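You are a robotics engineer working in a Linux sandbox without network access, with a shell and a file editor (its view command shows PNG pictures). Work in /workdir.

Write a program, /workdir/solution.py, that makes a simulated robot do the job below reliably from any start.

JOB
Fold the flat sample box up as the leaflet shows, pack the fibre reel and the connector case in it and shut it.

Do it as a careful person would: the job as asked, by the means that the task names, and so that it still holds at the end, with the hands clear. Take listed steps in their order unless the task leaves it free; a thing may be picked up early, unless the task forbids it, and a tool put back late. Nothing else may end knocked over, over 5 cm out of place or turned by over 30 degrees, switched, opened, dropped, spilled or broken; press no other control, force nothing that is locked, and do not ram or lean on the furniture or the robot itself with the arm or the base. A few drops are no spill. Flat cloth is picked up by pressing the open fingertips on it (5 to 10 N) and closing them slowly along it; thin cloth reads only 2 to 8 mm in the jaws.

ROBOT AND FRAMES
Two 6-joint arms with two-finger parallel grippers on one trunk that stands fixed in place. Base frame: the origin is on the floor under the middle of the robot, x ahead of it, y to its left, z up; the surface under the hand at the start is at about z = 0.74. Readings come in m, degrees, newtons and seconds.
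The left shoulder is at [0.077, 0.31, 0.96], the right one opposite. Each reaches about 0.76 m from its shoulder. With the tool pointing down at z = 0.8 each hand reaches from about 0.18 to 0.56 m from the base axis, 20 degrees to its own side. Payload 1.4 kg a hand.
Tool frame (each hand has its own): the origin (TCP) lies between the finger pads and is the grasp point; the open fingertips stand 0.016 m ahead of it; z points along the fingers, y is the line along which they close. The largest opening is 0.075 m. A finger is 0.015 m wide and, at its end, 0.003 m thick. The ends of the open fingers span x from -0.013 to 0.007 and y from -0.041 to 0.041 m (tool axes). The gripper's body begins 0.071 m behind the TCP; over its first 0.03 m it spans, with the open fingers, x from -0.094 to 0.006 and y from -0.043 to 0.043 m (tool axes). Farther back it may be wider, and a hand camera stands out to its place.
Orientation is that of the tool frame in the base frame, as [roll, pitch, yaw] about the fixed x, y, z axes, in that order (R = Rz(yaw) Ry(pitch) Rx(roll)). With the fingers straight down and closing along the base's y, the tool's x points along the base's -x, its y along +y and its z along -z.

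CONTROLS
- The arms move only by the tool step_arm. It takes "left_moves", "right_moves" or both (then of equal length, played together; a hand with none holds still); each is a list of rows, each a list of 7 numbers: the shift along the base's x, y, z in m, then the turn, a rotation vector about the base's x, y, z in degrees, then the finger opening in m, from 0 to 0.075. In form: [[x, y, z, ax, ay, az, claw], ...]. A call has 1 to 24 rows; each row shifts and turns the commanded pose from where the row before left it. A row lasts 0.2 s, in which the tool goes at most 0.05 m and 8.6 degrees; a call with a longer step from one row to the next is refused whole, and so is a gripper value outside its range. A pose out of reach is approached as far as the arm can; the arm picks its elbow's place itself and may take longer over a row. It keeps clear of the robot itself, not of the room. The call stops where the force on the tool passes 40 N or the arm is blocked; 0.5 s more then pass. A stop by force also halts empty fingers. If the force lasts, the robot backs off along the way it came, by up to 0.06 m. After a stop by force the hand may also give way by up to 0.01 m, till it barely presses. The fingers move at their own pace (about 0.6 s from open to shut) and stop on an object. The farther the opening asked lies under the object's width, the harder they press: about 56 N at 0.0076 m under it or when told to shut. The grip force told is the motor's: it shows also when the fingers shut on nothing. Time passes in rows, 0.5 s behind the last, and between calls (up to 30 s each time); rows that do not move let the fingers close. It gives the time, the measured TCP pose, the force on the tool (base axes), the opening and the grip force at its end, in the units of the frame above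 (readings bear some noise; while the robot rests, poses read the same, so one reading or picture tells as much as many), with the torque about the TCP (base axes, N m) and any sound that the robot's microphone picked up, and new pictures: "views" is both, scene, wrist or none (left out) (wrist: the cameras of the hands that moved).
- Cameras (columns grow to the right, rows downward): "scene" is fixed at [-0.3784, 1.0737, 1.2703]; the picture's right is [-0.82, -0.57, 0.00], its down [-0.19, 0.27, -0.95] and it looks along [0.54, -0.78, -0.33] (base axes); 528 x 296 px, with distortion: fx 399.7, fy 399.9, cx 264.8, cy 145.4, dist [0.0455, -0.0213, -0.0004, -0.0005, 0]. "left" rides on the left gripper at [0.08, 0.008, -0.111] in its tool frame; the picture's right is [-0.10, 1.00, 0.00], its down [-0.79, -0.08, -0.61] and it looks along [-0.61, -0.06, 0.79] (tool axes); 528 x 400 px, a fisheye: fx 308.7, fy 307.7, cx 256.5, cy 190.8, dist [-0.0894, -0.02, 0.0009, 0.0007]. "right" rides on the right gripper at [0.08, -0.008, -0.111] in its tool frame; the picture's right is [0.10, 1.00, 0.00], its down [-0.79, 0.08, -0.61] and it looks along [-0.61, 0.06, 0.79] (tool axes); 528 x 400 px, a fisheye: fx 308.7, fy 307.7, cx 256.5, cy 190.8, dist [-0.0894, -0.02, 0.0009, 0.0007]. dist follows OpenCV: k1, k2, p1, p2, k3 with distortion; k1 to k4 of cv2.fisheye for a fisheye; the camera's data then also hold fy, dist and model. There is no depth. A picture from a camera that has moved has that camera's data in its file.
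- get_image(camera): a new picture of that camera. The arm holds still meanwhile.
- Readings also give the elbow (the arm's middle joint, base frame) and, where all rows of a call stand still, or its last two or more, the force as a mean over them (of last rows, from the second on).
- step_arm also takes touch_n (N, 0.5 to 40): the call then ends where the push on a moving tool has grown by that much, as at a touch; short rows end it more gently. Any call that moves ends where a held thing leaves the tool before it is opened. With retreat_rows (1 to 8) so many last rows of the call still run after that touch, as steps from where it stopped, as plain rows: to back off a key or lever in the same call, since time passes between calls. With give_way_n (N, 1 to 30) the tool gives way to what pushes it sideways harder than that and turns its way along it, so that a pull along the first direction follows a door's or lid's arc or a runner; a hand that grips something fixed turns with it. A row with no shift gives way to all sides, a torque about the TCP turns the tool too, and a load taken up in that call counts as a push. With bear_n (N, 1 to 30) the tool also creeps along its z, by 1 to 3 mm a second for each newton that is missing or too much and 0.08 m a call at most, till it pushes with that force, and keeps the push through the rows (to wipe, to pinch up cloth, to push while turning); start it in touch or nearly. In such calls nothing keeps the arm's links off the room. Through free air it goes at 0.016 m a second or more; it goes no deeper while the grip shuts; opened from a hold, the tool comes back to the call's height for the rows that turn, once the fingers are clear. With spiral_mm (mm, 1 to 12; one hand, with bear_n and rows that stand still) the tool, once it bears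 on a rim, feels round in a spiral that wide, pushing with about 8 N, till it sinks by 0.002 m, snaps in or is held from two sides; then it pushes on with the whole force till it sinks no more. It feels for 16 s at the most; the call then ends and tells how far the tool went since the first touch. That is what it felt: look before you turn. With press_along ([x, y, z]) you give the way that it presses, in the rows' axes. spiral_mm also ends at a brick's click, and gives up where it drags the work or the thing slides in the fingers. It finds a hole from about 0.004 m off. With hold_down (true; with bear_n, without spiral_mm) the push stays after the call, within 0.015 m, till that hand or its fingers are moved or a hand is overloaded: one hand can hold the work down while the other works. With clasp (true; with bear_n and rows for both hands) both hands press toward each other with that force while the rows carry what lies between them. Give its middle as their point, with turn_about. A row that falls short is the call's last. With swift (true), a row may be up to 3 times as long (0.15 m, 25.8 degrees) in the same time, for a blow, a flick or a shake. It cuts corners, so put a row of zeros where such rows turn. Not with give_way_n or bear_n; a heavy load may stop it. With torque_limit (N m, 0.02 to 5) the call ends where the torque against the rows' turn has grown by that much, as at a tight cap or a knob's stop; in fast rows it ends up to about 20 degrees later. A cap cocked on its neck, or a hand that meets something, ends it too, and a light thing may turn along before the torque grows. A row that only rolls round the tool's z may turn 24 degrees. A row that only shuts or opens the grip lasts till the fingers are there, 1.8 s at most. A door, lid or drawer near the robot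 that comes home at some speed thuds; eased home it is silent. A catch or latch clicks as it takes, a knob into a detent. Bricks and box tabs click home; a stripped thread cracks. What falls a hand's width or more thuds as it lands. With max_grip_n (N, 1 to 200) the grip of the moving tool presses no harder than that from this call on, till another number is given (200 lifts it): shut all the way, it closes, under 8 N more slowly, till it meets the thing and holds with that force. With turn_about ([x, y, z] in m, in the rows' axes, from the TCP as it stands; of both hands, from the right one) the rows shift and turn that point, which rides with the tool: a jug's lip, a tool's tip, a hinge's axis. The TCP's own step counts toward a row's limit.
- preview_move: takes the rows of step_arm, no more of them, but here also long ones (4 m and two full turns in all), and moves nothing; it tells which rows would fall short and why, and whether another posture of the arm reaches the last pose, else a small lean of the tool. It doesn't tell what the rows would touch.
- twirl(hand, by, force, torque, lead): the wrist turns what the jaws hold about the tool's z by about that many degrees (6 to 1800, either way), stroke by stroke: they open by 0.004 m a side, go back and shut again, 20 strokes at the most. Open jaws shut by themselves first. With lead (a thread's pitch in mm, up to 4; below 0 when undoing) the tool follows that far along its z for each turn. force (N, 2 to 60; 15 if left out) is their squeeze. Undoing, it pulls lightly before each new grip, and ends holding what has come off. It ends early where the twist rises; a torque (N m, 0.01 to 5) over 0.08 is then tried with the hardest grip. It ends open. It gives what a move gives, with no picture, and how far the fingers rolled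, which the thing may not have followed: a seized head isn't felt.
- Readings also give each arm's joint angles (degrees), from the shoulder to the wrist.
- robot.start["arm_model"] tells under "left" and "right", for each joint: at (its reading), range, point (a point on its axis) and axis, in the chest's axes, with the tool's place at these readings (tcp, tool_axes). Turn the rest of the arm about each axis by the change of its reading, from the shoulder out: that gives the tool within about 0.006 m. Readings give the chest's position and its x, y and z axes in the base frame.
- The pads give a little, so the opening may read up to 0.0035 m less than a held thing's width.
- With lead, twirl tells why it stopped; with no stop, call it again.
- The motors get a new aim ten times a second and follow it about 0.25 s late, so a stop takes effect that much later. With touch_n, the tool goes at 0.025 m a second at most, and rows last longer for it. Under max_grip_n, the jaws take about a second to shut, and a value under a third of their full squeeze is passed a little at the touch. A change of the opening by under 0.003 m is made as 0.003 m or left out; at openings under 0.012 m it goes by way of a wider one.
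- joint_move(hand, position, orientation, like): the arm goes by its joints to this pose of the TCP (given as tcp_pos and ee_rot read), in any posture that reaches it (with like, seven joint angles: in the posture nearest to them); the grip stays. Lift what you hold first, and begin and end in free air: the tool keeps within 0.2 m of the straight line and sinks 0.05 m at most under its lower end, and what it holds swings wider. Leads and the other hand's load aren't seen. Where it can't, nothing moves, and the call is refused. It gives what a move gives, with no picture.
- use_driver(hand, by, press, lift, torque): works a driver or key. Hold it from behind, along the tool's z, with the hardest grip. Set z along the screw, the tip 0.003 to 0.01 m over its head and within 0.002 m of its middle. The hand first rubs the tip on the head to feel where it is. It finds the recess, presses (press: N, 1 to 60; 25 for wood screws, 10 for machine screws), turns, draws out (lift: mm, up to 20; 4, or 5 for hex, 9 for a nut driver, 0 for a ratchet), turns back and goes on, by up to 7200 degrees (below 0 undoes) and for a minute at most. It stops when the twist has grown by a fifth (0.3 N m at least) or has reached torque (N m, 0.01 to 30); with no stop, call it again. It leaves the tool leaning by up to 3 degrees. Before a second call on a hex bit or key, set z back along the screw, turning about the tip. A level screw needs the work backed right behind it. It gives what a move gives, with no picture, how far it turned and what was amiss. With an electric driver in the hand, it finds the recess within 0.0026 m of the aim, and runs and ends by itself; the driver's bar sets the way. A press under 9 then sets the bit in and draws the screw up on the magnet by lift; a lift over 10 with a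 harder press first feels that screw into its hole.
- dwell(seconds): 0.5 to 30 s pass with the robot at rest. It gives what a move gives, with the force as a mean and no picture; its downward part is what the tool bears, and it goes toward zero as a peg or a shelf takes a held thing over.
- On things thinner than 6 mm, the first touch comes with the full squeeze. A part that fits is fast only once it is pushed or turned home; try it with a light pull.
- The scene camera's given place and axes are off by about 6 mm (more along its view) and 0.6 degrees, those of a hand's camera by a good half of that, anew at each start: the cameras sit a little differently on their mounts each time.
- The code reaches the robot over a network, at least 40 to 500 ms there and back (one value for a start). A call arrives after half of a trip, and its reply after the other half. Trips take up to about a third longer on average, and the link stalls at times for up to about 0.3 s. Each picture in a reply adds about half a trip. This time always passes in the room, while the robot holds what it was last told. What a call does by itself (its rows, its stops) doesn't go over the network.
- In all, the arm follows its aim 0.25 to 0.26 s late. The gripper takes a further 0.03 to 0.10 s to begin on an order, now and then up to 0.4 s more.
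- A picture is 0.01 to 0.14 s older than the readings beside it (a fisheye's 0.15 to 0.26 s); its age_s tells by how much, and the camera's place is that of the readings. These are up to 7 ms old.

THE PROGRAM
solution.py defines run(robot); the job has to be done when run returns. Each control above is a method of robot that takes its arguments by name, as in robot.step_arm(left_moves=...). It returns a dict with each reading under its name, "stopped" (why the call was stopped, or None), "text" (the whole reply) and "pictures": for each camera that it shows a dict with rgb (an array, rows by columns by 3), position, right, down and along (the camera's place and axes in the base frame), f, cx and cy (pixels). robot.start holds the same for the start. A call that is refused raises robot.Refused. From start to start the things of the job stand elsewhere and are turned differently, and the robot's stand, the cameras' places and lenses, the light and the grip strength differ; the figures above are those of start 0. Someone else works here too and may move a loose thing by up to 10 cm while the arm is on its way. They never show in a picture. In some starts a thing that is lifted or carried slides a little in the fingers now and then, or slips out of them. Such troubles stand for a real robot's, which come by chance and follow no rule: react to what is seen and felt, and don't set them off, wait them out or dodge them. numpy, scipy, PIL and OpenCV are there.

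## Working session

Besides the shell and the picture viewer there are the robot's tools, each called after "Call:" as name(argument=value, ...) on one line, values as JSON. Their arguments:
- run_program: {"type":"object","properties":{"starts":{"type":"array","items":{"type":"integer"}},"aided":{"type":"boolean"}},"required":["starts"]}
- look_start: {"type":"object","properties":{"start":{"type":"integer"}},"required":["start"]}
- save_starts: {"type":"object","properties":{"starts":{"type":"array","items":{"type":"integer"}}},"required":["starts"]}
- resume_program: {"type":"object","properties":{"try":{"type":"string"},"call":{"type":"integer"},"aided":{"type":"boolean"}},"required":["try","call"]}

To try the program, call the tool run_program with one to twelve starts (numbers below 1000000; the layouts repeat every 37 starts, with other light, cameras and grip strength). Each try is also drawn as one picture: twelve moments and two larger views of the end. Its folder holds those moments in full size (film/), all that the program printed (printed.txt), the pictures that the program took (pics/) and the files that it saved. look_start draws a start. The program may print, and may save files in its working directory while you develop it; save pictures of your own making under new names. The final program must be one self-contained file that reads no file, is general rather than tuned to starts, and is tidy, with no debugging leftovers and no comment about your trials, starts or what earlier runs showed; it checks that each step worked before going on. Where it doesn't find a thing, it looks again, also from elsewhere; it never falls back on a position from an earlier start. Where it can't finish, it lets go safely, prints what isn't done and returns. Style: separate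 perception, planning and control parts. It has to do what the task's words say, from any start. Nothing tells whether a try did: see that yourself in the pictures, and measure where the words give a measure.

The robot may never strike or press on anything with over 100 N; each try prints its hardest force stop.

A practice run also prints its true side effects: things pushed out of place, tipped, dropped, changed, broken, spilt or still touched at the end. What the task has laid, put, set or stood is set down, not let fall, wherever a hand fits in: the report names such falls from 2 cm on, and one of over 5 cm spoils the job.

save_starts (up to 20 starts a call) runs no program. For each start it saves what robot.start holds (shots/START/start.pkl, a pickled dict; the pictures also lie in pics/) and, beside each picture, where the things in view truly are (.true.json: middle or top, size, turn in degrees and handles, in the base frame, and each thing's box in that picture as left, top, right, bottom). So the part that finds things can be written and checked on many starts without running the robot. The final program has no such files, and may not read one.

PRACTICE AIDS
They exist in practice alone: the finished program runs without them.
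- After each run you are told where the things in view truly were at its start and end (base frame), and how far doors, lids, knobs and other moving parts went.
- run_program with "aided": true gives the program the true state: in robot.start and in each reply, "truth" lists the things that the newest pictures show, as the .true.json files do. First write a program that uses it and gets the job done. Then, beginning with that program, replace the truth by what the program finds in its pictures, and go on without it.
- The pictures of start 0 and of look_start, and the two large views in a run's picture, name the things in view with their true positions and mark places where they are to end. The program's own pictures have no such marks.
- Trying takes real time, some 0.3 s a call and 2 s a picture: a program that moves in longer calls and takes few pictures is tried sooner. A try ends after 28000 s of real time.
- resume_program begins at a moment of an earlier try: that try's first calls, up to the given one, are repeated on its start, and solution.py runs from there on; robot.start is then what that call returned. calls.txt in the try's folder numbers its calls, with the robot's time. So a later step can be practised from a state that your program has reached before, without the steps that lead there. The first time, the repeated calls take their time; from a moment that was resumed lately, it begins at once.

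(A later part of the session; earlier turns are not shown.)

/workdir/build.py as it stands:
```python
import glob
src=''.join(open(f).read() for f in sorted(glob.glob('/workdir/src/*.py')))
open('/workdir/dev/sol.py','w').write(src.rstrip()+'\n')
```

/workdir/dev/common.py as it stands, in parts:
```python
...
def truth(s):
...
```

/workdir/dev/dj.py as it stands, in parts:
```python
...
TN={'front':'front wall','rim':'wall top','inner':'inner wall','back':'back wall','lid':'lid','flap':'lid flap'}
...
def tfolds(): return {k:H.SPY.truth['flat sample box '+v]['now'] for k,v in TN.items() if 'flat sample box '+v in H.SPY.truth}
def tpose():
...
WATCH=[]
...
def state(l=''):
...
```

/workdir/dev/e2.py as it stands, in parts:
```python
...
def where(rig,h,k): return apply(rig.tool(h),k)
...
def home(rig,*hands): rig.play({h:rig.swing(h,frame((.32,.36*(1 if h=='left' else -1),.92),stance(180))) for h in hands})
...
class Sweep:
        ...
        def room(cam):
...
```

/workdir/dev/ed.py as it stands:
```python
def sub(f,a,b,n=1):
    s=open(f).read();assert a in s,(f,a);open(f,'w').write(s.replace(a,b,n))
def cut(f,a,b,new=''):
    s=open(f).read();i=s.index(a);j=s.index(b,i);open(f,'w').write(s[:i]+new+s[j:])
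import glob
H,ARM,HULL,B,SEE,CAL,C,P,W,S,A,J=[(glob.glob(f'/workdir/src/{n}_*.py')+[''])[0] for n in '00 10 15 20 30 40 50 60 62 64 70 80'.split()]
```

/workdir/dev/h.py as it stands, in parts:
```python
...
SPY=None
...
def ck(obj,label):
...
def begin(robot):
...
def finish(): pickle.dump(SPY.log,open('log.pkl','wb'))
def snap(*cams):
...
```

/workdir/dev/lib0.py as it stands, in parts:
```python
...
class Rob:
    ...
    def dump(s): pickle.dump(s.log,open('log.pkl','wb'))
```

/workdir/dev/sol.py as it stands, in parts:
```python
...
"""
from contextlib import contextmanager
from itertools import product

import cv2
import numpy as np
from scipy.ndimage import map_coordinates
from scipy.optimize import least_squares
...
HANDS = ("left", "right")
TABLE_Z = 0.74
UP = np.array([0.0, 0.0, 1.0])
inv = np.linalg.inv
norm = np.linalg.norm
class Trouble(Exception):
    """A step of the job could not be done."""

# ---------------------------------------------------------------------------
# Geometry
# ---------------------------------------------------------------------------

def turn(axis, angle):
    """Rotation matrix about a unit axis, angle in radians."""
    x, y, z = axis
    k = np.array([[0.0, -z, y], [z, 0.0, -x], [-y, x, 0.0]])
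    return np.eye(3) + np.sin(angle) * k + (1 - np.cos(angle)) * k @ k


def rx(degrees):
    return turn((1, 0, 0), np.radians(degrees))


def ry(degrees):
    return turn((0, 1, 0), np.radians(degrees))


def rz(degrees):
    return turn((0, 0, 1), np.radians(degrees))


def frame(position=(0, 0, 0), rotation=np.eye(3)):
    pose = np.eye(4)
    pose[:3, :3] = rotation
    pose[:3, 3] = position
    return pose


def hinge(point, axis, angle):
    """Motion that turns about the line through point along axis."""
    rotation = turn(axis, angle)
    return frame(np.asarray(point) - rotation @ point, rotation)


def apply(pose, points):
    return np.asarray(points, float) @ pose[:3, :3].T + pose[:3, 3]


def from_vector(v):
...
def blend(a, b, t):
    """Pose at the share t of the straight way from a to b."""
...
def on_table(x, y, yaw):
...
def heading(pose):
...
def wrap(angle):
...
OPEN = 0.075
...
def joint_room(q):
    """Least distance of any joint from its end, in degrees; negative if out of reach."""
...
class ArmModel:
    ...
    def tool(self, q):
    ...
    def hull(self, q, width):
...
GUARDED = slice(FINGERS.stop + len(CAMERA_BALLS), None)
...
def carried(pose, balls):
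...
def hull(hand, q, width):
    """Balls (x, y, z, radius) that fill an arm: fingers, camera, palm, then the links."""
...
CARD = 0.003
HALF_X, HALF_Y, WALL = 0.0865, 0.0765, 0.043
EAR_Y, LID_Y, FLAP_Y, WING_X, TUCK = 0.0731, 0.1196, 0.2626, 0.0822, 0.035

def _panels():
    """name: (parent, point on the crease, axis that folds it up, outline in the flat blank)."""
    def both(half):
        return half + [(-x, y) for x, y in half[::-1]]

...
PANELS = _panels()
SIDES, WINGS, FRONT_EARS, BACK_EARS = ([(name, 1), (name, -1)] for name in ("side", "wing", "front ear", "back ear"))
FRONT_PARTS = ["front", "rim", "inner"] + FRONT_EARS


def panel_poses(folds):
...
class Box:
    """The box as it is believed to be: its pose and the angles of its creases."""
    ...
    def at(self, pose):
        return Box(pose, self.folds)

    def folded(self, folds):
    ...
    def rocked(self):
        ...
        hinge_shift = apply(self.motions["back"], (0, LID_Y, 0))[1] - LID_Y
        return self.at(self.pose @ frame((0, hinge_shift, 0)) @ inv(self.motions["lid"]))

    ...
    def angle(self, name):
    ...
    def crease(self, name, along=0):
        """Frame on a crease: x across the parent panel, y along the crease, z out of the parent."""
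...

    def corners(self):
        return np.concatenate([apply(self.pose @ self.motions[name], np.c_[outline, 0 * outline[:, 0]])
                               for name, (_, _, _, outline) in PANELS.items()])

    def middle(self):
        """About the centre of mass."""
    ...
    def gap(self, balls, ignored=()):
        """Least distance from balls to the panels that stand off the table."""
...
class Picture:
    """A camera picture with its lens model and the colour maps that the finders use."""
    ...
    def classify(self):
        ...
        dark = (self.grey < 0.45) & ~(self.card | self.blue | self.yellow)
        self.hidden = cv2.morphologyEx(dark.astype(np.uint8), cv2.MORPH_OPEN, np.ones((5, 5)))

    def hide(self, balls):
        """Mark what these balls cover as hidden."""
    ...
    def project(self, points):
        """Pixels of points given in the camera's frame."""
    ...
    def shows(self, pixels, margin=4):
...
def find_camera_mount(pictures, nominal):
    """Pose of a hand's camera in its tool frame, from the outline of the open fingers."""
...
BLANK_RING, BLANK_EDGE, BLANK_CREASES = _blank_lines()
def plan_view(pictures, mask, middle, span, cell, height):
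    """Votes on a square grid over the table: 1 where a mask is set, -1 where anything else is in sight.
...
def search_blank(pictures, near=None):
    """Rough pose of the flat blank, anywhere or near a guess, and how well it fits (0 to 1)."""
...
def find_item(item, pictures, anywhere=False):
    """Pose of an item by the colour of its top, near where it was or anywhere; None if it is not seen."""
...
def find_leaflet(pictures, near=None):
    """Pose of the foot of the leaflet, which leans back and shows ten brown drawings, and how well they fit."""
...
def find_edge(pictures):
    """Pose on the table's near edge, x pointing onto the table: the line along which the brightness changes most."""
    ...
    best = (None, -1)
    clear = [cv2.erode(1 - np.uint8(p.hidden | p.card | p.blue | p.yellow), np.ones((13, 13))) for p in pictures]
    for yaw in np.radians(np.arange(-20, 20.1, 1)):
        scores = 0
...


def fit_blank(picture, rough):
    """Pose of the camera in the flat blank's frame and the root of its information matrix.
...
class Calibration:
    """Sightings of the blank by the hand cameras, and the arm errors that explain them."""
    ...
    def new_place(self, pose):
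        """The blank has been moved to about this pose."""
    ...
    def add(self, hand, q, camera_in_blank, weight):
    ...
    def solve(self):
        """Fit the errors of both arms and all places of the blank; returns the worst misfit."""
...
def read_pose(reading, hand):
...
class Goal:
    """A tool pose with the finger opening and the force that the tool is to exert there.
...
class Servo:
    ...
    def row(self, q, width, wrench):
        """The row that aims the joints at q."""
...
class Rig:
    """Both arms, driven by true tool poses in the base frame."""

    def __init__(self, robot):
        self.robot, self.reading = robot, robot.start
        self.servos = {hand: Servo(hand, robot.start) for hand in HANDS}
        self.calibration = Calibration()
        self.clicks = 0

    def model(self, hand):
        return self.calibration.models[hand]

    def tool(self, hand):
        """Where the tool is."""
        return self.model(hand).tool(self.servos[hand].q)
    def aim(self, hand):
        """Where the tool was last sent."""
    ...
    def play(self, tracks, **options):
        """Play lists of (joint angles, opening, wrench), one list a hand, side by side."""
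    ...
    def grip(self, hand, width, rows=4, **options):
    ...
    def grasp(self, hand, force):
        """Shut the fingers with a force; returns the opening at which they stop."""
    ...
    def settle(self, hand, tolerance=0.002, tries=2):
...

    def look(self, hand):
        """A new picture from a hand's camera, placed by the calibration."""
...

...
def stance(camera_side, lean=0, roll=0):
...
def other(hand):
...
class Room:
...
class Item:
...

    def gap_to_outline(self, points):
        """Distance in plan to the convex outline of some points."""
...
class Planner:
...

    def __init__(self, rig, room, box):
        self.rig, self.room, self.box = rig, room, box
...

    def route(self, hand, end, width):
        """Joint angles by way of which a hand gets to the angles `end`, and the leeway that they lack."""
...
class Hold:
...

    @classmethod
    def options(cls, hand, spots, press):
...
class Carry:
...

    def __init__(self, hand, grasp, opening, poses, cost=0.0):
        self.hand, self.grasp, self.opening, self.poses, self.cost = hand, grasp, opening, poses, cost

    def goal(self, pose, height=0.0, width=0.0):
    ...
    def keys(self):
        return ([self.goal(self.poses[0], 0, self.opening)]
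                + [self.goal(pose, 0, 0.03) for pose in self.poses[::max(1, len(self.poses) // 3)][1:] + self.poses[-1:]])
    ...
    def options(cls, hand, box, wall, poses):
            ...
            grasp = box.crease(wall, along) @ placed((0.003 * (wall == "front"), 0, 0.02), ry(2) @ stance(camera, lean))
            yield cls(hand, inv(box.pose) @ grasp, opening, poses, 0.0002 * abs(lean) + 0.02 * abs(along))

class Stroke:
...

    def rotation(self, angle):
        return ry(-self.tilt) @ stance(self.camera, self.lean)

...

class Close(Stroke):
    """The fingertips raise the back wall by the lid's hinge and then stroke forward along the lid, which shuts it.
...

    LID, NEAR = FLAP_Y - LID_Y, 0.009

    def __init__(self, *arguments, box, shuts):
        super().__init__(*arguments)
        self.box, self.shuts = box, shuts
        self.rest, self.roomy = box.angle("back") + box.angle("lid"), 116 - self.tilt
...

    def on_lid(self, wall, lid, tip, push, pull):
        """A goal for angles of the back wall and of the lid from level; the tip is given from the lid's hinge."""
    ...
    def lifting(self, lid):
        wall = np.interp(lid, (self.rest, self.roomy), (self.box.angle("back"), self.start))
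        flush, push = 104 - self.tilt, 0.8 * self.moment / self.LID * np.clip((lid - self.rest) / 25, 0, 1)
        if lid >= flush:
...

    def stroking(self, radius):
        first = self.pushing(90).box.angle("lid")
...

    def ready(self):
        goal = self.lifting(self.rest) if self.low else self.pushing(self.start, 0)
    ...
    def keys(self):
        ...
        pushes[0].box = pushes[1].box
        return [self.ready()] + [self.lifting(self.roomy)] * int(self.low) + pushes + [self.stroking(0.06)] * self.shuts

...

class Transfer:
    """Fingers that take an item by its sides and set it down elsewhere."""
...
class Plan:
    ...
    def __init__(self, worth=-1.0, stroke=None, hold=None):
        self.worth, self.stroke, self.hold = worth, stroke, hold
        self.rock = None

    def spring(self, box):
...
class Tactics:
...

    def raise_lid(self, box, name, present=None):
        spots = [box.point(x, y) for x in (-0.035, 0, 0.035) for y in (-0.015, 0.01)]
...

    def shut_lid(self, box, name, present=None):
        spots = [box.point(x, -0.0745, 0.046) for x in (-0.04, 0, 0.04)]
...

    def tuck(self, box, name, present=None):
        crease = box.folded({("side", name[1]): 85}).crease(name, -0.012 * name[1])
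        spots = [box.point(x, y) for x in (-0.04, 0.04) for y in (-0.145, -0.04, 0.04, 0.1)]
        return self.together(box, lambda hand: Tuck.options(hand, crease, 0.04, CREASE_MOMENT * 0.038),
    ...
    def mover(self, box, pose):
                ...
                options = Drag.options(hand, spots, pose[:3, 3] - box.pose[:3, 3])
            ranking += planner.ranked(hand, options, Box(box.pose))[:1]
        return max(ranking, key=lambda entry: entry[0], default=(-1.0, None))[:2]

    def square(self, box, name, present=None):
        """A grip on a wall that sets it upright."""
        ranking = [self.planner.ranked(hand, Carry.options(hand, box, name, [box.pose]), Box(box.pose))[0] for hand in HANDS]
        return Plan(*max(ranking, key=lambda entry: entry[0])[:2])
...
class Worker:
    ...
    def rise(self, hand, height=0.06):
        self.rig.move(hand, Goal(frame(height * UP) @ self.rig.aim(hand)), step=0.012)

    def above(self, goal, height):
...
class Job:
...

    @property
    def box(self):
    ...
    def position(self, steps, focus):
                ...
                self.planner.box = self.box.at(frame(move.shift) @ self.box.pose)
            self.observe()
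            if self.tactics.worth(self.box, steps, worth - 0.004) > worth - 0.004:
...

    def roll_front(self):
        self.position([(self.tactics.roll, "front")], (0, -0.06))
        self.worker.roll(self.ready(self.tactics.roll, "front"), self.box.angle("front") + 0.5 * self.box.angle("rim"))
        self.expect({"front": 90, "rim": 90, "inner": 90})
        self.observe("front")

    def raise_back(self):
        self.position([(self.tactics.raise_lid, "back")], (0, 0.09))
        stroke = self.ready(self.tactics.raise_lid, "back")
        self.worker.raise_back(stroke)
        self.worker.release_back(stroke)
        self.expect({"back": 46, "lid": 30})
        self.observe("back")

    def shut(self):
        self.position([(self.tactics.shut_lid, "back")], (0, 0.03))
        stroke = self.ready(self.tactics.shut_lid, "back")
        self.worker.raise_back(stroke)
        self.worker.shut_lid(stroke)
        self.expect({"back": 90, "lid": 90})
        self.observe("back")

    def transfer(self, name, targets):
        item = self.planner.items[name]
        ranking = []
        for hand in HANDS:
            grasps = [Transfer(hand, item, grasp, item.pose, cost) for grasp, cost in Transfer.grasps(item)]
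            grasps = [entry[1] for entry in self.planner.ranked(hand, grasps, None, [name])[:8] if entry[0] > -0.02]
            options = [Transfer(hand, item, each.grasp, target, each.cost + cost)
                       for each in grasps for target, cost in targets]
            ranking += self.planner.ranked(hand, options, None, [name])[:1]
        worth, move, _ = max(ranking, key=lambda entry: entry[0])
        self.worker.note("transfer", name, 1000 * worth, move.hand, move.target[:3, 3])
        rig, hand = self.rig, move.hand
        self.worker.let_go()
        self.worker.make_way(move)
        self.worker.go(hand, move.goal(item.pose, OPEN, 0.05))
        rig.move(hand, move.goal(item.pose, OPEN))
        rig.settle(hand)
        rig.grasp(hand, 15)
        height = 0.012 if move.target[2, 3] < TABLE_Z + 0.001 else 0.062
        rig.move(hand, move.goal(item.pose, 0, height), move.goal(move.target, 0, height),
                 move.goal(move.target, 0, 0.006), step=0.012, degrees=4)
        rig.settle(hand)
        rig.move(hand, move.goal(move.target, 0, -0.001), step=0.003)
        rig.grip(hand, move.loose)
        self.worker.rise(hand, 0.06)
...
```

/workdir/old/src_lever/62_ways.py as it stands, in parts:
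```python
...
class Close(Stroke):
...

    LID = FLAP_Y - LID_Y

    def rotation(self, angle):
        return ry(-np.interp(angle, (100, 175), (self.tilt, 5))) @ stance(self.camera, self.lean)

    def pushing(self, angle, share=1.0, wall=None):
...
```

View /tmp/v.png

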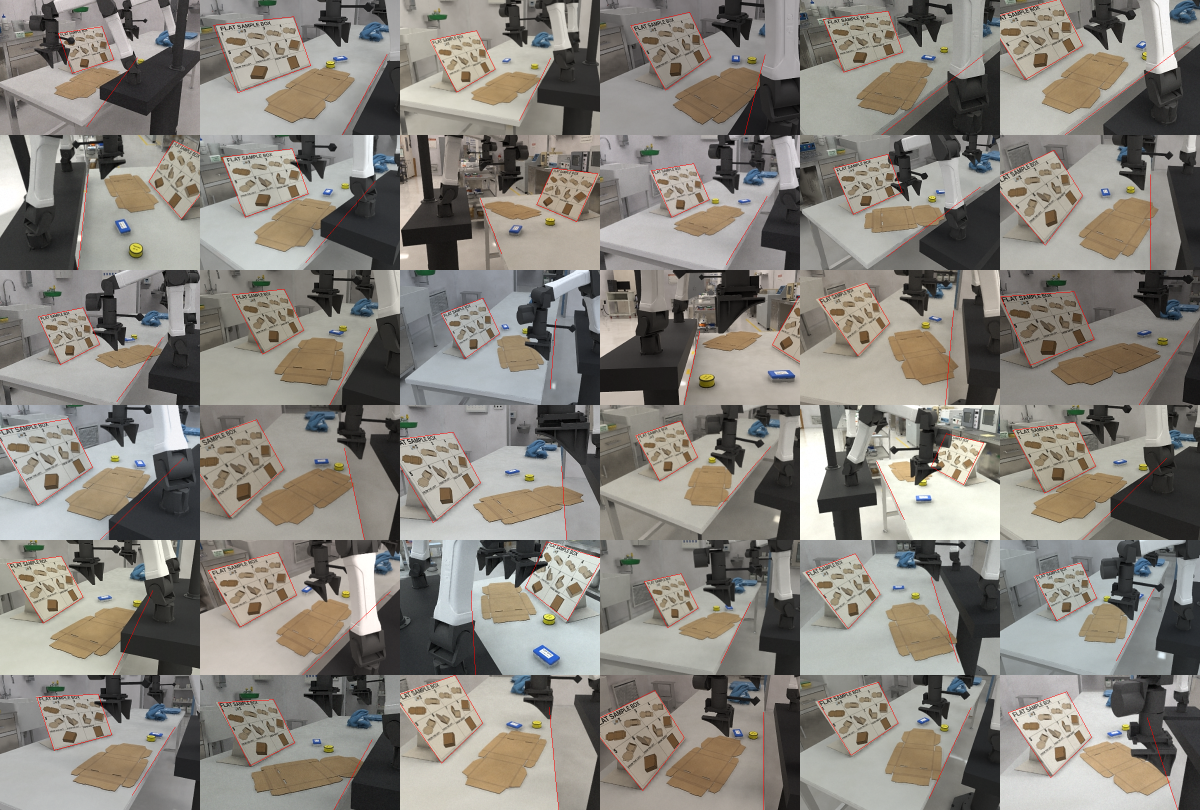

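```bash
cd /workdir/dev; python3 - <<'EOF'
from ed import *
sub(SEE,'np.arange(-20, 20.1, 1)','np.arange(-4, 4.1, 1)')
sub(SEE,'''        self.hidden = cv2.morph''','''        self.plain = ~(dark | self.card | self.blue | self.yellow)
        self.hidden = cv2.morph''')
sub(SEE,'1 - np.uint8(p.hidden | p.card | p.blue | p.yellow)','np.uint8(p.plain & (p.hidden == 0))')
# ---- control
cut(C,'''    def look(self, hand):''','\n\n\n','''    def hull(self, hand):
        return self.model(hand).hull(self.servos[hand].q, self.width(hand))

    def camera(self, hand, q):
        return self.model(hand).tool(q) @ self.calibration.mounts[hand]

    def look(self, hand):
        """A new picture from a hand's camera, placed by the calibration."""
        picture = Picture(self.robot.get_image(camera=hand)["pictures"][hand])
        picture.hand, picture.joints = hand, self.servos[hand].q
        picture.pose = self.camera(hand, picture.joints)
        picture.hide(self.hull(other(hand)))
        return picture''')
sub(C,'''        self.calibration = Calibration()
        self.clicks = 0
''','''        self.calibration = Calibration()
        self.clicks = 0
        self.first_pictures = {name: Picture(data) for name, data in robot.start["pictures"].items()}
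        for hand in HANDS:
            picture = self.first_pictures[hand]
            picture.hand, picture.joints = hand, self.servos[hand].q
            self.calibration.mounts[hand] = find_camera_mount([picture], inv(read_pose(robot.start, hand)) @ picture.told)
''')
# ---- planner
sub(P,'''    def gap_to_outline(''','''    def balls(self, pose):
        """Balls that fill the item at a pose."""
        if self.name == "reel":
            spots = [0.015 * rz(angle)[:2, 0] for angle in range(0, 360, 60)]
        else:
            spots = product((-0.031, -0.01, 0.01, 0.031), (-0.014, 0.014))
        return carried(pose, np.array([(x, y, 0.012, 0.012) for x, y in spots]))

    def gap_to_outline(''')
sub(P,'''    def route(self, hand, end, width):''','''    def viewpoints(self, hand, focus, groups, stances):
        """Poses from which a hand's camera looks at a focus, as (share seen of some groups of points,
        goal, joint angles). A stance is (camera side, lean, roll, distance)."""
        rig, beside, found = self.rig, self.parked(other(hand)), []
        lens = rig.first_pictures[hand]
        for camera, lean, roll, distance in stances:
            goal = Goal(placed(focus, stance(camera, lean, roll), (-0.008, 0, distance)), rig.servos[hand].width)
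            q = rig.model(hand).joints(goal.pose)
            if joint_room(q) < 4:
                continue
            balls = rig.model(hand).hull(q, goal.width)
            if min(self.leeway(balls, balls, self.box, ()), Reach(hand, 1, balls, balls[GUARDED]).leeway_to(beside)) < 0.012:
                continue
            view = inv(rig.camera(hand, q))
            balls = carried(view, np.r_[balls, beside.balls])
            balls = balls[norm(balls[:, :3], axis=1) > balls[:, 3] + 0.03]
            shares = []
            for points in groups:
                points = apply(view, points)
                along = balls[:, :3] @ (points / norm(points, axis=1)[:, None]).T
                hit = (along > 0) & ((balls[:, :3] ** 2).sum(1)[:, None] - along ** 2 < balls[:, 3:] ** 2)
                shares.append((lens.shows(lens.project(points), 8) & ~(hit & (along < norm(points, axis=1))).any(0)).mean())
            found.append((np.mean(shares), goal, q))
        return found

    def route(self, hand, end, width):''')
# ---- ways
cut(W,'class Close(Stroke):','    LID, NEAR','''class Raise(Stroke):
    """The fingertips raise the back wall by the lid's hinge.

    The angle is the back wall's. A lid that lies too low for the hand is first lifted by its edge."""

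''')
sub(W,'    LID, NEAR = FLAP_Y - LID_Y, 0.009','    NEAR = 0.009')
s=open(W).read().replace('self.LID','LID');open(W,'w').write(s)
sub(B,'\n\n\ndef _panels','\nLID = FLAP_Y - LID_Y\n\n\ndef _panels')
sub(W,'''*arguments, box, shuts):
        super().__init__(*arguments)
        self.box, self.shuts = box, shuts''','''*arguments, box):
        super().__init__(*arguments)
        self.box = box''')
cut(W,'''    def rotation(self, angle):
        return ry(-np.interp(angle, (95, 165)''','    def on_lid')
cut(W,'    def stroking(','    def ready(self):')
sub(W,' + pushes + [self.stroking(0.06)] * self.shuts',' + pushes')
s=open(W).read();s=s[:s.index('class Transfer:')]+'''class Shut(Stroke):
    """The fingertips push the lid, and with it the back wall, over the box. The angle is the lid's from the table."""

    STEER, RADIUS, WAITING = 150, 0.05, 144

    def __init__(self, *arguments, box):
        super().__init__(*arguments)
        self.box, self.start = box, box.angle("back") + box.angle("lid")

    def rotation(self, angle):
        return ry(-np.interp(angle, (95, 165), (self.tilt, 32))) @ stance(self.camera, self.lean)

    def wall(self, angle):
        return np.interp(angle, (min(self.start, 140), 145, 160), (self.box.angle("back"), 88, 90))

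    def bearing(self, angle, force):
        goal = self.goal(WALL * self.axes(self.wall(angle))[0] + self.behind(angle, self.RADIUS), force, angle)
        goal.box = self.box.folded({"back": self.wall(angle), "lid": angle - self.wall(angle)})
        return goal

    def pushing(self, angle, share=1.0):
        out, onward = self.axes(angle)
        lever = self.RADIUS + WALL * np.cos(np.radians(angle - self.wall(angle)))
        return self.bearing(angle, 0.85 * share * self.moment / lever * (onward + 0.15 * out))

    def keys(self):
        return [self.pushing(max(self.start, 75), 0), self.pushing(120), self.bearing(165, (5.5, -10)), self.bearing(180, (3, -15))]

    @classmethod
    def options(cls, hand, crease, length, moment, **details):
        for camera, tilt, lean in product((90, -90), (45, 36), (0, 18, -18)):
            yield cls(hand, crease, length, moment, camera, tilt, lean, 0.0002 * (45 - tilt + abs(lean) / 2), **details)


class Shoehorn(Stroke):
    """Fingers at the front wall. They hold the box by its rim, then catch the edge of the springy flap
    on their face and lead it in behind the rim. The angle is their tilt away from the lid."""

    LEANING = 38

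    def rotation(self, angle):
        return ry(angle) @ stance(self.camera, self.lean)

    def hold(self):
        return Hold(self.hand, apply(self.crease, (0.151, 0, 0.0445)), self.goal((0, 0), angle=self.LEANING).pose[:3, :3], 9)

    def stages(self, lid, flap):
        """Rows of: the lid's angle, the force of the hand on the lid (2), and the tips (2), force (2) and tilt of this one."""
        landing = max(lid, 156)
        out, onward = self.axes(landing + flap)
        up, forward = self.axes(90 + self.LEANING)
        edge = (0, WALL) + LID * self.axes(landing)[0] + TUCK * out - CARD / 2 * onward
        first, bent = edge - 0.01 * up + 0.0046 * forward, np.array([0.139, 0.055])
        push = np.interp(flap, (45, 70, 90), (4.2, 3, 1.5))
        return np.array([(lid, 1.3, -2, *first, 0, 0, self.LEANING),
                         (landing, 2.2, -5.5, *first, -0.9, 1.2, self.LEANING),
                         (landing + 1, 1.8 + 0.7 * push, -6.5, *(first + bent) / 2, -0.7 * push, 1.5, 30),
                         (160, 2.2 + push, -8, *bent, -push, 1.8, 20),
                         (163, 2.2 + push, -9, 0.139, 0.049, -push, 2, 10),
                         (168, 2.2 + push, -12, 0.139, 0.049, -push, 2.5, 10),
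                         (174, 5, -15, 0.14, 0.049, -2.5, 2.5, 10)])

    def leading(self, stage, shift=(0, 0)):
        return self.goal(stage[3:5] + shift, stage[5:7], stage[7])

    def keys(self):
        return [self.hold().pressing(), self.leading(self.stages(150, 65)[-2])]

    @classmethod
    def options(cls, hand, crease):
        for camera, lean in product((90, -90), (0, 15, -15)):
            yield cls(hand, crease, 0, 0, camera, 0, lean, 0.0002 * abs(lean))


class Transfer:
    """Fingers that take an item by its sides and set it down elsewhere, by way of some poses."""

    FINE = 0.0002

    def __init__(self, hand, item, grasp, target, cost=0.0):
        self.hand, self.item, self.grasp, self.target, self.cost = hand, item, grasp, target, cost
        self.loose, self.way = item.size[1] + 0.012, []

    def goal(self, pose, width, height=0.0):
        return Goal(frame(height * UP) @ pose @ self.grasp, width)

    def keys(self):
        return [self.goal(self.item.pose, OPEN), self.goal(self.target, self.loose),
                self.goal(self.target, self.loose, 0.04)]

    @staticmethod
    def grasps(item):
        for camera, lean in product(range(0, 360, 30 if item.name == "reel" else 180), (0, 15, -15, 30, -28, 45, -40)):
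            yield placed((0, 0, 0.012), stance(camera, lean), (0, 0, 0.008)), 0.0001 * abs(lean)
''';open(W,'w').write(s)
# ---- tactics
sub(S,'        self.rock = None\n','        self.rock = self.horn = None\n')
cut(S,'    def raise_lid(','    def tuck(','''    def lid_strokes(self, way, hand, box):
        _, width, alongs, _, _ = FOLDS["back"]
        length = WALL + 0.005 if way is Raise else 0.085
        return [option for along in alongs for option in way.options(
            hand, box.crease("back", along), length, CREASE_MOMENT * width, box=box)]

    def raise_back(self, box, name, present=None):
        spots = [box.point(x, y) for x in (-0.035, 0, 0.035) for y in (-0.015, 0.01)]
        return self.together(box.folded({"back": 90, "lid": 35}), lambda hand: self.lid_strokes(Raise, hand, box),
                             BACK_PARTS + SIDES, spots, 13, 0.09, present, held=[])

    def shut(self, box, name, present=None):
        planner, hand = self.planner, "left" if box.pose[1, 1] > 0 else "right"
        if box.angle("back") < 20:
            box = box.folded({"back": 35, "lid": 32})
        horns = [option for along in (0, -0.025, 0.025) for option in Shoehorn.options(other(hand), box.crease("back", along))]
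        worth, stroke, horn = planner.best_pair(
            planner.ranked(hand, self.lid_strokes(Shut, hand, box), box, BACK_PARTS + SIDES)[:10],
            planner.ranked(other(hand), horns, box, FRONT_PARTS + BACK_PARTS)[:10],
            lambda a, b: 0.15 * norm(a.crease[:3, 3] - b.crease[:3, 3]) + 0.05 * abs(apply(inv(box.pose), b.crease[:3, 3])[0]))
        plan = Plan(max(worth, -1), stroke, horn and horn.hold())
        plan.horn = horn
        return plan

''')
sub(B,'''FRONT_PARTS = ["front", "rim", "inner"] + FRONT_EARS
''','''FRONT_PARTS = ["front", "rim", "inner"] + FRONT_EARS
BACK_PARTS = ["back", "lid", "flap"] + WINGS + BACK_EARS
''')
sub(S,'for y in (-0.145, -0.04, 0.04, 0.1)]','for y in [-0.04, 0.04] + [-0.145] * (box.angle("front") < 5)]\n        spots += [box.point(x, 0.1) for x in (-0.04, 0.04) if box.angle("back") < 5]')
sub(S,'ranking += planner.ranked(hand, options, Box(box.pose))[:1]','ranking += self.carries(hand, options, box)[:1]')
sub(S,'self.planner.ranked(hand, Carry.options(hand, box, name, [box.pose]), Box(box.pose))[0]','self.carries(hand, Carry.options(hand, box, name, [box.pose]), box)[0]')
sub(S,'''    def square(self''','''    def carries(self, hand, options, box):
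        return self.planner.ranked(hand, options, box, SIDES + ["front", "rim", "inner"])

    def square(self''')
sub(W,'''    def __init__(self, hand, grasp, opening, poses, cost=0.0):
        self.hand, self.grasp, self.opening, self.poses, self.cost = hand, grasp, opening, poses, cost
''','''    def __init__(self, hand, box, grasp, opening, poses, cost=0.0):
        self.hand, self.box, self.grasp, self.opening, self.poses, self.cost = hand, box, grasp, opening, poses, cost
''')
cut(W,'''        return ([self.goal(self.poses[0], 0, self.opening)]''','    @classmethod','''        poses = self.poses[:1] + self.poses[::max(1, len(self.poses) // 3)][1:] + self.poses[-1:]
        return [Goal(pose @ self.grasp, 0.03 if i else self.opening, box=self.box.at(pose)) for i, pose in enumerate(poses)]

''')
sub(W,'yield cls(hand, inv(box.pose) @ grasp,','yield cls(hand, box, inv(box.pose) @ grasp,')
sub(B,'''        return Box(pose, self.folds)
''','''        """The same box, slid over the table to another pose."""
        box = copy(self)
        box.pose = pose
        return box
''')
sub(B,'return self.at(self.pose @ frame((0, hinge_shift, 0)) @ inv(self.motions["lid"]))','return Box(self.pose @ frame((0, hinge_shift, 0)) @ inv(self.motions["lid"]), self.folds)')
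sub(H,'from contextlib import contextmanager\n','from contextlib import contextmanager\nfrom copy import copy\n')
s=open(S).read().rstrip('\n')+'''

    def transfer(self, item, targets):
        """The best way to bring an item to one of some (pose, cost) targets; None if there is none."""
        planner, ranking = self.planner, []
        for hand in HANDS:
            grasps = [Transfer(hand, item, grasp, item.pose, cost) for grasp, cost in Transfer.grasps(item)]
            grasps = [entry[1] for entry in planner.ranked(hand, grasps, None, [item.name])[:8] if entry[0] > -0.03]
            options = [Transfer(hand, item, each.grasp, target, each.cost + cost) for each in grasps for target, cost in targets]
            ranking += planner.ranked(hand, options, None, [item.name])[:12]
        best = (-0.06, None)
        vias = [None] + [self.planner.box.point(*(0.17 * rz(angle)[:2, 0]), 0) for angle in range(0, 360, 45)]
        for worth, move, _ in sorted(ranking, key=lambda entry: -entry[0]):
            for via in vias:
                if worth > best[0] + 0.004:
                    cost, way = self.carrying_way(move, via, worth - best[0])
                    if way:
                        best, move.way = (worth - cost, move), way
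        return best[1]

    def carrying_way(self, move, via, limit):
        """Poses on which an item is carried as low as can be, and their cost; no poses if that passes a limit."""
        planner, item, model = self.planner, move.item, self.planner.rig.model(move.hand)
        ends = [item.pose[:3, 3] * (1, 1, 0), move.target[:3, 3] * (1, 1, 0)]
        points = spread_out(np.array(ends[:1] + [via * (1, 1, 0)] + ends[1:] if via is not None else ends), 0.015)
        poses = [frame(point + TABLE_Z * UP, blend(item.pose, move.target, t)[:3, :3])
                 for point, t in zip(points, np.linspace(0, 1, len(points)))]

        def clear(pose, height):
            q = model.joints(move.goal(pose, 0, height).pose)
            hand, load = model.hull(q, item.size[1]), item.balls(frame(height * UP) @ pose)
            gaps = [planner.leeway(hand, hand, planner.box, [item.name]), planner.box.gap(load), planner.room.leaflet_gap(load)]
            return joint_room(q) > 1 and min(gaps + [each.gap(load) for each in planner.items.values() if each is not item]) > 0.004

        heights, cost = [], 0.0 if via is None else 0.002
        for pose in poses:
            heights.append(next((height for height in (0.014, 0.04, 0.056, 0.09, 0.13, 0.18) if clear(pose, height)), 9))
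            cost += 0.02 * max(0, heights[-1] - 0.056) + 0.002 * (planner.room.inside(pose[:3, 3]) < 0.02)
            if cost > limit:
                return cost, []
        heights = maximum_filter1d(heights, 5)
        joints = np.array([model.joints(move.goal(pose, 0, height).pose) for pose, height in zip(poses, heights)])
        if min(map(joint_room, joints)) < 0.5 or abs(np.diff(joints, axis=0)).max() > 1.0:
            return cost, []
        return cost, [frame(height * UP) @ pose for pose, height in zip(poses, heights)]


''';open(S,'w').write(s)
sub(H,'import map_coordinates','import map_coordinates, maximum_filter1d')
# ---- worker
s=open(A).read();s=s[:s.index('    def shut_lid(')]+'''    def shut(self, stroke, horn, hold, flap):
        """Push the lid over the box, lead its flap in with the other hand and press it home."""
        rig, hand, forward = self.rig, stroke.hand, stroke.crease[:3, 0]
        lid = stroke.start
        if lid < stroke.WAITING:
            self.press(hold)
        touch = stroke.pushing(lid, 0)
        back = -stroke.crease[:3, :3:2] @ stroke.axes(max(lid, 90))[1]
        self.go(hand, Goal(frame(0.03 * UP + 0.04 * back) @ touch.pose, 0.0))
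        rig.move(hand, Goal(frame(0.012 * back) @ touch.pose))
        rig.settle(hand)
        rig.move(hand, touch, step=0.004)
        if lid < stroke.WAITING:
            self.drive(stroke, lid, lid, stroke.WAITING - 1, 22)
            lid = stroke.WAITING
            self.follow(hand, [stroke.pushing(lid, 0.85)] * 2)
        stages, anchor = horn.stages(lid, flap), stroke.tip_of(rig.tool(hand)) - (0, WALL)
        if self.hold:
            self.hold = None
            rig.move(horn.hand, hold.goal(), hold.goal(0.004), step=0.004)
        else:
            self.go(horn.hand, horn.leading(stages[0], (0.04, 0.005)))
        rig.move(horn.hand, horn.leading(stages[0], (0.01, -0.005)), horn.leading(stages[0]), step=0.005)
        rig.settle(horn.hand)
        self.lead_flap(stroke, horn, stages, anchor)
        rig.move(horn.hand, *[Goal(frame(shift) @ rig.aim(horn.hand)) for shift in (0.022 * forward, 0.045 * forward + 0.05 * UP)],
                 step=0.005)
        rig.move(hand, stroke.bearing(181, (3, -15)), step=0.003)
        rig.robot.dwell(seconds=4)
        rig.move(hand, stroke.bearing(181, (0, 0)), self.above(stroke.bearing(181, (0, 0)), 0.012), step=0.003)
        self.rise(hand, 0.05)

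    def lead_flap(self, stroke, horn, stages, anchor):
        """Both hands go through the stages together. The hand on the lid tells how far the box has slid."""
        rig, lead, slid = self.rig, np.zeros(2), np.zeros(2)
        for before, stage in zip(stages, stages[1:]):
            for _ in range(3):
                rows = np.linspace(before, stage, 7)[[1, 2, 3, 4, 5, 6, 6]]
                goals = {stroke.hand: [stroke.bearing(row[0], row[1:3]) for row in rows],
                         horn.hand: [horn.leading(row, slid + lead) for row in rows]}
                rig.play({hand: [(rig.joints(hand, goal.pose), 0.0, goal.wrench) for goal in track] for hand, track in goals.items()})
                x, z = stroke.tip_of(rig.tool(stroke.hand)) - (0, WALL)
                slid[0] = np.clip(x - np.sqrt(max(anchor @ anchor - z * z, 0)), -0.012, 0.012)
                miss = horn.tip_of(rig.tool(horn.hand)) - stage[3:5] - slid
                lead = np.clip(lead - (0.5, 0.6) * np.where(miss < 0, 0.5 * miss, miss), -0.02, 0.015)
                self.note("close", stage[0], 1000 * slid[0], 1000 * miss)
                before = stage
                if miss[0] < 0.005 or not 159 < stage[0] < 165:
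                    break

    def transfer(self, move):
        """From above an item, take it, carry it and set it down; tells whether it stayed in the fingers."""
        rig, hand, item = self.rig, move.hand, move.item

        def holds():
            return abs(rig.width(hand) - item.size[1]) < 0.005

        rig.move(hand, move.goal(item.pose, OPEN, 0.03), move.goal(item.pose, OPEN))
        rig.settle(hand)
        rig.grasp(hand, 20)
        self.note("grasp", 1000 * rig.width(hand))
        held = holds() and rig.move(hand, *[move.goal(pose, 0) for pose in move.way], step=0.012, degrees=4) and holds()
        if held:
            rig.settle(hand)
            held = rig.move(hand, move.goal(move.target, 0, 0.008), step=0.008) and holds()
        if held:
            rig.settle(hand)
            rig.move(hand, move.goal(move.target, 0, -0.001), step=0.003)
            item.pose = move.target
        elif rig.width(hand) > 0.01:
            self.lower(hand)
        if not held:
            item.pose = on_table(*rig.tool(hand)[:2, 3], heading(item.pose))
        rig.grip(hand, min(OPEN, max(move.loose, rig.width(hand) + 0.012)))
        self.rise(hand, 0.06)
        return held

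    def lower(self, hand):
        """Set down what a hand holds, where it is."""
        pose = self.rig.aim(hand)
        self.rig.move(hand, Goal(frame((TABLE_Z + 0.021 - pose[2, 3]) * UP) @ pose), step=0.005)


''';open(A,'w').write(s)
sub(A,'''        self.rig.move(hand, Goal(frame(height * UP) @ self.rig.aim(hand)), step=0.012)
''','''        """Go straight up, as far as the arm can."""
        poses = [frame(share * height * UP) @ self.rig.aim(hand) for share in (1, 0.7, 0.4, 0)]
        self.rig.move(hand, Goal(next((pose for pose in poses if joint_room(self.rig.model(hand).joints(pose)) > 0.5), poses[-1])),
                      step=0.012)
''')
open('/workdir/src/75_look.py','w').write('''# ---------------------------------------------------------------------------
# Looking: the cameras go where they see, and the planner's beliefs follow
# ---------------------------------------------------------------------------

class Lookout:
    def __init__(self, worker):
        self.worker, self.rig, self.planner = worker, worker.rig, worker.planner
        self.pictures = [self.rig.first_pictures[hand] for hand in HANDS]

    def look_at(self, focus, groups, hands=HANDS, distances=(0.16, 0.21), avoid=()):
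        """Bring a free hand to a good view of groups of points and take a picture."""
        worker, rig = self.worker, self.rig
        stances = list(product(range(0, 360, 45), (0, 20, -15), [0], distances))
        for _ in range(2):
            views = [(share - 0.07 * abs(q - rig.servos[hand].aim).max() - 0.3 * goal.pose[2, 3]
                      - sum(0.3 * (norm(rig.camera(hand, q)[:3, 3] - seen.pose[:3, 3]) < 0.09) for seen in avoid), share, hand, goal)
                     for hand in hands if not (worker.hold and worker.hold.hand == hand)
                     for share, goal, q in self.planner.viewpoints(hand, focus, groups, stances)]
            _, share, hand, goal = max(views, key=lambda view: view[0], default=(0, 0, None, None))
            if share > 0.45 or not self.clear_the_view(hand):
                break
        if hand is None:
            return rig.look(hands[-1])
        worker.go(hand, goal)
        return rig.look(hand)

    def clear_the_view(self, looking):
        return any([self.worker.retire(hand) for hand in HANDS if hand != looking])

    def look_around(self, x, y, hand):
        """A picture of the table about a place, from high up."""
        points = np.array(list(product(x + np.linspace(-0.12, 0.12, 5), y + np.linspace(-0.2, 0.2, 7), [TABLE_Z])))
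        self.pictures.append(self.look_at(np.array([x, y, TABLE_Z]), [points], [hand], (0.2, 0.25)))

    def survey(self):
        """Find the blank, calibrate both arms by it, and find the leaflet and the table's edge."""
        rig, planner, scene = self.rig, self.planner, self.rig.first_pictures["scene"]
        planner.room = Room(find_edge(self.pictures)[0], frame((-0.03, 0, 0)) @ find_leaflet([scene])[0])
        for place in ((0.4, 0.25, "left"), (0.4, -0.1, "right"), (0.4, 0.05, "left"), None):
            pose, score = search_blank(self.pictures + [scene])
            if score > 0.5:
                break
            if place is None:
                raise Trouble("the flat box is not to be seen")
            self.look_around(*place)
        planner.box = Box(pose)
        rig.calibration.new_place(pose)
        for hand in HANDS:
            self.worker.retire(other(hand))
            self.calibrate(hand)
        planner.box = Box(rig.calibration.place())
        self.look_around(0.42, -0.3, "right")
        for picture in self.pictures:
            picture.pose = rig.camera(picture.hand, picture.joints)
        leaflet, score = find_leaflet(self.pictures, frame((0.03, 0, 0)) @ planner.room.leaflet)
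        self.worker.note("leaflet", 1000 * planner.room.leaflet[:2, 3], 1000 * leaflet[:2, 3], 100 * score)
        planner.room = Room(find_edge(self.pictures)[0], leaflet if score > 0.03 else planner.room.leaflet)

    def calibrate(self, hand, count=6):
        """Look at the blank from postures that differ as much as can be."""
        rig, calibration, taken, fitted = self.rig, self.rig.calibration, [rig_aim for rig_aim in ()], 0
        stances = list(product(range(0, 360, 30), (-12, 10, 28), (-18, 0, 18), (0.11, 0.18)))
        nearest = np.clip(apply(inv(calibration.place()), (0.39, 0.02, TABLE_Z))[1], -0.06, 0.19)
        views = [view for y in (nearest, 0.6 * nearest + 0.025) for view in self.planner.viewpoints(
            hand, apply(calibration.place(), (0, y, 0)), [apply(calibration.place(), BLANK_EDGE[0][::5])], stances)]
        views = [view for view in views if view[0] > 0.55 * max(view[0] for view in views) and view[2][2] > np.radians(48)]
        while views and fitted < count and len(taken) < count + 4:
            share, goal, q = max(views, key=lambda view: view[0] * min(
                [norm((view[2] - seen) * (1.5, 1.5, 1.5, 1, 1, 0.5)) for seen in taken] or [1 / (1 + norm(view[2] - rig.servos[hand].aim))]))
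            taken.append(q)
            self.worker.go(hand, goal)
            picture = rig.look(hand)
            self.pictures.append(picture)
            fit = fit_blank(picture, search_blank([picture], calibration.place())[0])
            if fit is not None:
                calibration.add(hand, picture.joints, *fit)
                fitted += 1
                self.worker.note("sight", hand, 100 * share, 10 * calibration.solve())
        if fitted < 3:
            raise Trouble(f"the {hand} camera cannot make out the flat box")

    def observe(self, name=None):
        """Look at the box, above all at one panel, and bring the belief up to date."""
        box = self.planner.box
        groups = [box.corners()] + [box.outline(name)] * (name is not None)
        focus = np.mean([box.middle()] + [group.mean(0) for group in groups[1:] * 2], axis=0)
        self.track(name, [self.look_at(focus, groups)])

    def locate(self, item):
        """Find an item again, near where it was or anywhere."""
        self.pictures = []
        for x, y, hand in ((*item.pose[:2, 3], "right"), (0.42, -0.3, "right"), (0.45, -0.05, "right"), (0.42, 0.1, "left")):
            self.look_around(min(x, 0.55), y, hand)
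            pose = find_item(item, self.pictures, True)
            if pose is not None:
                item.pose = pose
                return
        raise Trouble(f"the {item.name} is not to be seen")


'''.replace('[rig_aim for rig_aim in ()]','[]'))
sub(B,'''    def corners(self):
        return np.concatenate([apply(self.pose @ self.motions[name], np.c_[outline, 0 * outline[:, 0]])
                               for name, (_, _, _, outline) in PANELS.items()])
''','''    def outline(self, name):
        outline = PANELS[name][3]
        return apply(self.pose @ self.motions[name], np.c_[outline, np.full(len(outline), CARD / 2)])

    def corners(self):
        return np.concatenate([self.outline(name) for name in PANELS])
''')
# ---- job
cut(J,'    def __init__(self, rig, room, box):','    @property','''    def __init__(self, robot):
        self.rig = Rig(robot)
        self.planner = Planner(self.rig, None, Box(on_table(0, 0, 0)))
        self.tactics = Tactics(self.planner)
        self.worker = Worker(self.rig, self.planner)
        self.lookout = Lookout(self.worker)

''')
s=open(J).read().replace('self.observe(','self.lookout.observe(').replace('self.lookout.observe("lid", rocked=True)','self.lookout.observe(name)')
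s=s[:s.index('    def raise_back(self):')]+'''    def raise_back(self):
        for _ in range(3):
            self.position([(self.tactics.raise_back, "back"), (self.tactics.shut, "back")], (0, 0.06))
            stroke = self.ready(self.tactics.raise_back, "back")
            self.worker.raise_back(stroke)
            self.worker.release_back(stroke)
            self.expect({"back": 38, "lid": 32})
            self.lookout.observe("lid")
            if self.box.angle("back") > 24:
                return
        raise Trouble("the back wall does not stay up")

    def shut(self):
        self.position([(self.tactics.shut, "back")], (0, 0.03))
        plan = self.planned(self.tactics.shut, "back")
        self.worker.let_go()
        self.worker.shut(plan.stroke, plan.horn, plan.hold, self.box.angle("flap"))
        self.expect({"back": 87, "lid": 92, "flap": 87})
        self.lookout.observe("lid")

    def transfer(self, item, targets):
        """Bring an item to one of the places that a function gives. It is looked at again from just above."""
        worker = self.worker
        worker.let_go()
        for _ in range(7):
            move = self.tactics.transfer(item, targets(item))
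            if move is None:
                raise Trouble(f"the {item.name} is out of reach")
            self.worker.note("transfer", item.name, move.hand, 1000 * move.target[:2, 3], 1000 * max(pose[2, 3] - TABLE_Z for pose in move.way))
            worker.make_way(move)
            worker.go(move.hand, move.goal(item.pose, OPEN, 0.055))
            pose = find_item(item, [self.rig.look(move.hand)])
            if pose is None:
                self.lookout.locate(item)
                continue
            turned = wrap(2 * (heading(pose) - heading(item.pose))) / 2 * (item.name == "case")
            moved = norm(pose[:3, 3] - item.pose[:3, 3]) + 0.1 * abs(turned)
            item.pose = frame(pose[:3, 3], turn(UP, heading(item.pose) + turned))
            self.worker.note("moved", 1000 * moved)
            if moved < 0.02:
                if worker.transfer(move):
                    return
                self.lookout.locate(item)
        raise Trouble(f"the {item.name} cannot be carried")

    def put_aside(self):
        """Find the items and clear the middle of the table of them."""
        planner, pictures = self.planner, self.lookout.pictures
        plain, first = plan_view(pictures, "plain", (0.4, -0.42), 0.25, 0.005, TABLE_Z)
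        plain = cv2.blur(plain, (25, 25))
        for name in Item.SIZES:
            item = Item(name, on_table(0.45, -0.2, 0))
            pose = find_item(item, pictures, True)
            if pose is None:
                self.lookout.locate(item)
            else:
                item.pose = pose
            planner.items[name] = item

        def places(item):
            spots = [np.array([x, y, TABLE_Z]) for x in np.arange(0.26, 0.52, 0.035) for y in (-0.43, -0.46, -0.4)]
            spots = [spot for spot in spots if planner.room.inside(spot) > 0.065
                     and all(norm(each.pose[:3, 3] - spot) > 0.115 for each in planner.items.values() if each is not item)]
            costs = [0.05 * (1 - plain[tuple(((spot[:2] - first) / 0.005).astype(int))]) + 0.05 * abs(spot[1] + 0.43)
                     + 0.03 * abs(spot[0] - planner.room.edge[0, 3] - (0.08 if item.name == "reel" else 0.21)) for spot in spots]
            turns = (0, 1, 2, 3) if item.name == "case" else np.arange(0, 4, 0.5)
            return [(on_table(*spots[i][:2], np.pi / 2 * turns), costs[i] - min(costs)) for i in np.argsort(costs)[:3] for turns in turns]

        for item in sorted(planner.items.values(), key=lambda item: item.pose[1, 3]):
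            if item.pose[1, 3] > -0.385:
                self.transfer(item, places)

    def pack(self):
        """Lay the case along one side of the box and the reel beside it."""
        def places(item):
            packed = [apply(inv(self.box.pose), each.pose[:3, 3]) for each in self.planner.items.values() if each is not item]
            sides = [-np.sign(x) for x, y, _ in packed if max(abs(x), abs(y)) < HALF_X] or [1, -1]
            turns = (90, 270) if item.name == "case" else range(0, 360, 30)
            return [(self.box.pose @ frame((0.034 * side, 0.003, CARD), rz(angle)), 0) for side in sides for angle in turns]

        for name in ("case", "reel"):
            self.transfer(self.planner.items[name], places)
            self.lookout.observe("floor")
        self.planner.items = {}

    def steps(self):
        """The steps of the job, each with what it brings about."""
        steps = [("looking round", self.lookout.survey), ("clearing the table", self.put_aside),
                 ("loosening the lid", lambda: self.lid_ajar(22))]
        steps += [("raising a side", partial(self.fold_side, side)) for side in SIDES]
        steps += [("tucking in a front ear", partial(self.tuck_ear, ear, 80, 92, 161)) for ear in FRONT_EARS]
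        steps += [("tucking in a back ear", partial(self.tuck_ear, ear, 89, 100, 171, 1)) for ear in BACK_EARS]
        steps += [("rolling the front wall", self.roll_front)]
        steps += [("creasing a wing", partial(self.fold_tuck, wing, 88, 104, 172, 2)) for wing in WINGS]
        steps += [("creasing the flap", partial(self.fold_tuck, "flap", 55, 75, 128))]
        return steps + [("raising the back wall", self.raise_back), ("packing", self.pack), ("shutting the lid", self.shut)]

    def fold_side(self, name):
        self.ajar(name, 12, (name[1] * 0.06, 0))
        self.fold_over(name, (name[1] * 0.06, 0), 85, 93, 158)

    def fold_tuck(self, name, *details):
        focus = (0, 0.24) if name == "flap" else (name[1] * 0.06, 0.2)
        self.ajar(name, 30, focus)
        self.fold_over(name, focus, *details)
'''
s=s.replace('''    def roll_front(self):
''','''    def roll_front(self):
        for side in SIDES:
            self.square(side, 84)
        self.ajar("front", 15, (0, -0.06))
''').replace('np.pi / 2 * turns), costs[i] - min(costs)) for i in np.argsort(costs)[:3] for turns in turns]','np.pi / 2 * quarters), costs[i] - min(costs)) for i in np.argsort(costs)[:3] for quarters in turns]')
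open(J,'w').write(s)
sub(H,'from itertools import','from functools import partial\nfrom itertools import')
EOF
cat > /workdir/dev/e3.py <<'EOF'
"""full job in dev: truth replaces (or checks) the tracker; observations are saved for offline work"""
import sys; sys.path.insert(0,'/workdir/dev')
from h import *
import h as H, sol
from dj import TN,tfolds,tpose,titem,fmt,note,state,WATCH
OBS=[];MODE={'truth':True}
def raw(p): return dict(rgb=p.rgb,pose=p.pose,hand=p.hand,focal=p.focal,centre=p.centre,data=p.data,hidden=np.packbits(p.hidden))
def rocked(w): return bool(w.hold and w.hold.sprung.any())
def true_track(s,name,pics):
    w=s.worker
    extra=s.rig.look(other(pics[0].hand)) if MODE.get('both') else None
    snap('scene') if MODE.get('scene') else 0
    if not hasattr(s,'off'): raise SystemExit('no off')
    b=s.planner.box;t=Box(s.off@tpose(),{**b.folds,**{k:v for k,v in tfolds().items() if 'flat sample box '+TN[k] in H.SPY.fresh}})
    OBS.append(dict(n=H.SPY.n,name=name,pics=[raw(p) for p in pics+[extra] if p],prior=(b.pose,b.folds),true=(t.pose,t.folds),fresh=list(H.SPY.fresh),rocked=rocked(w),tilt=H.SPY.truth['flat sample box']['tilt'],items={k:v.pose for k,v in s.planner.items.items()}))
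    s.planner.box=t;state('obs')
def install():
    Lookout.track=true_track
    old=Lookout.survey
    def survey(s):
        T0=tpose();old(s);s.off=s.rig.calibration.place()@inv(T0);r=s.planner.room
        print('off',(1000*(s.rig.calibration.place()-T0)[:2,3]).round(1),round(np.degrees(heading(s.off)),1),'edge',r.edge[0,3].round(3),'leaf',r.leaflet[:2,3].round(3),round(np.degrees(heading(r.leaflet))))
    Lookout.survey=survey
install()
def watch_for(f):
    n=getattr(f,'args',[None])[0] if getattr(f,'args',None) else None
    WATCH[:]=[n] if n else {'roll_front':['front','rim','inner'],'raise_back':['back','lid'],'shut':['back','lid','flap']}.get(getattr(f,'__name__',''),['lid'])
class Tee:
    def __init__(s): s.f=open('full.txt','w');s.o=sys.stdout
    def write(s,t): s.f.write(t);s.f.flush()
    def flush(s): pass
def go(robot,upto=99,verbose=False):
    out=sys.stdout
    if not verbose: sys.stdout=Tee()
    spy,job,label=begin(robot);t0=time.time();c0=time.process_time();brief=[];spy.maxbad=25
    try:
        if job is None: job=Job(spy);spy.rig=job.rig;label='-1'
        for i,(n,f) in enumerate(job.steps()):
            if i<=int(label): continue
            if i>upto: break
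            print(f'\n== {i} {n}');watch_for(f);f();print();pics,job.lookout.pictures=job.lookout.pictures,job.lookout.pictures*(i==0);ck(job,str(i));brief.append(f'{i}:{spy.n}')
    except BaseException: traceback.print_exc(limit=-3,file=sys.stdout);brief.append(traceback.format_exc(limit=-1)[-220:])
    finally:
        sys.stdout=out;pickle.dump(OBS,open('obs.pkl','wb'))
        print(*brief,f'bad {spy.nbad} real {time.time()-t0:.0f} cpu {time.process_time()-c0:.0f}')
        if 'flat sample box' in spy.truth: state('end')
        for e in spy.log: e[3].pop('pictures',0)
        finish()
EOF
cat > /workdir/solution.py <<'EOF'
import sys; sys.path.insert(0,'/workdir/dev')
from e3 import *
def run(robot): go(robot,1)
EOF
cd /workdir; python3 build.py; python3 -c "import solution"; python3 -m pyflakes dev/sol.py 2>/dev/null
```

```text
(no output)
```

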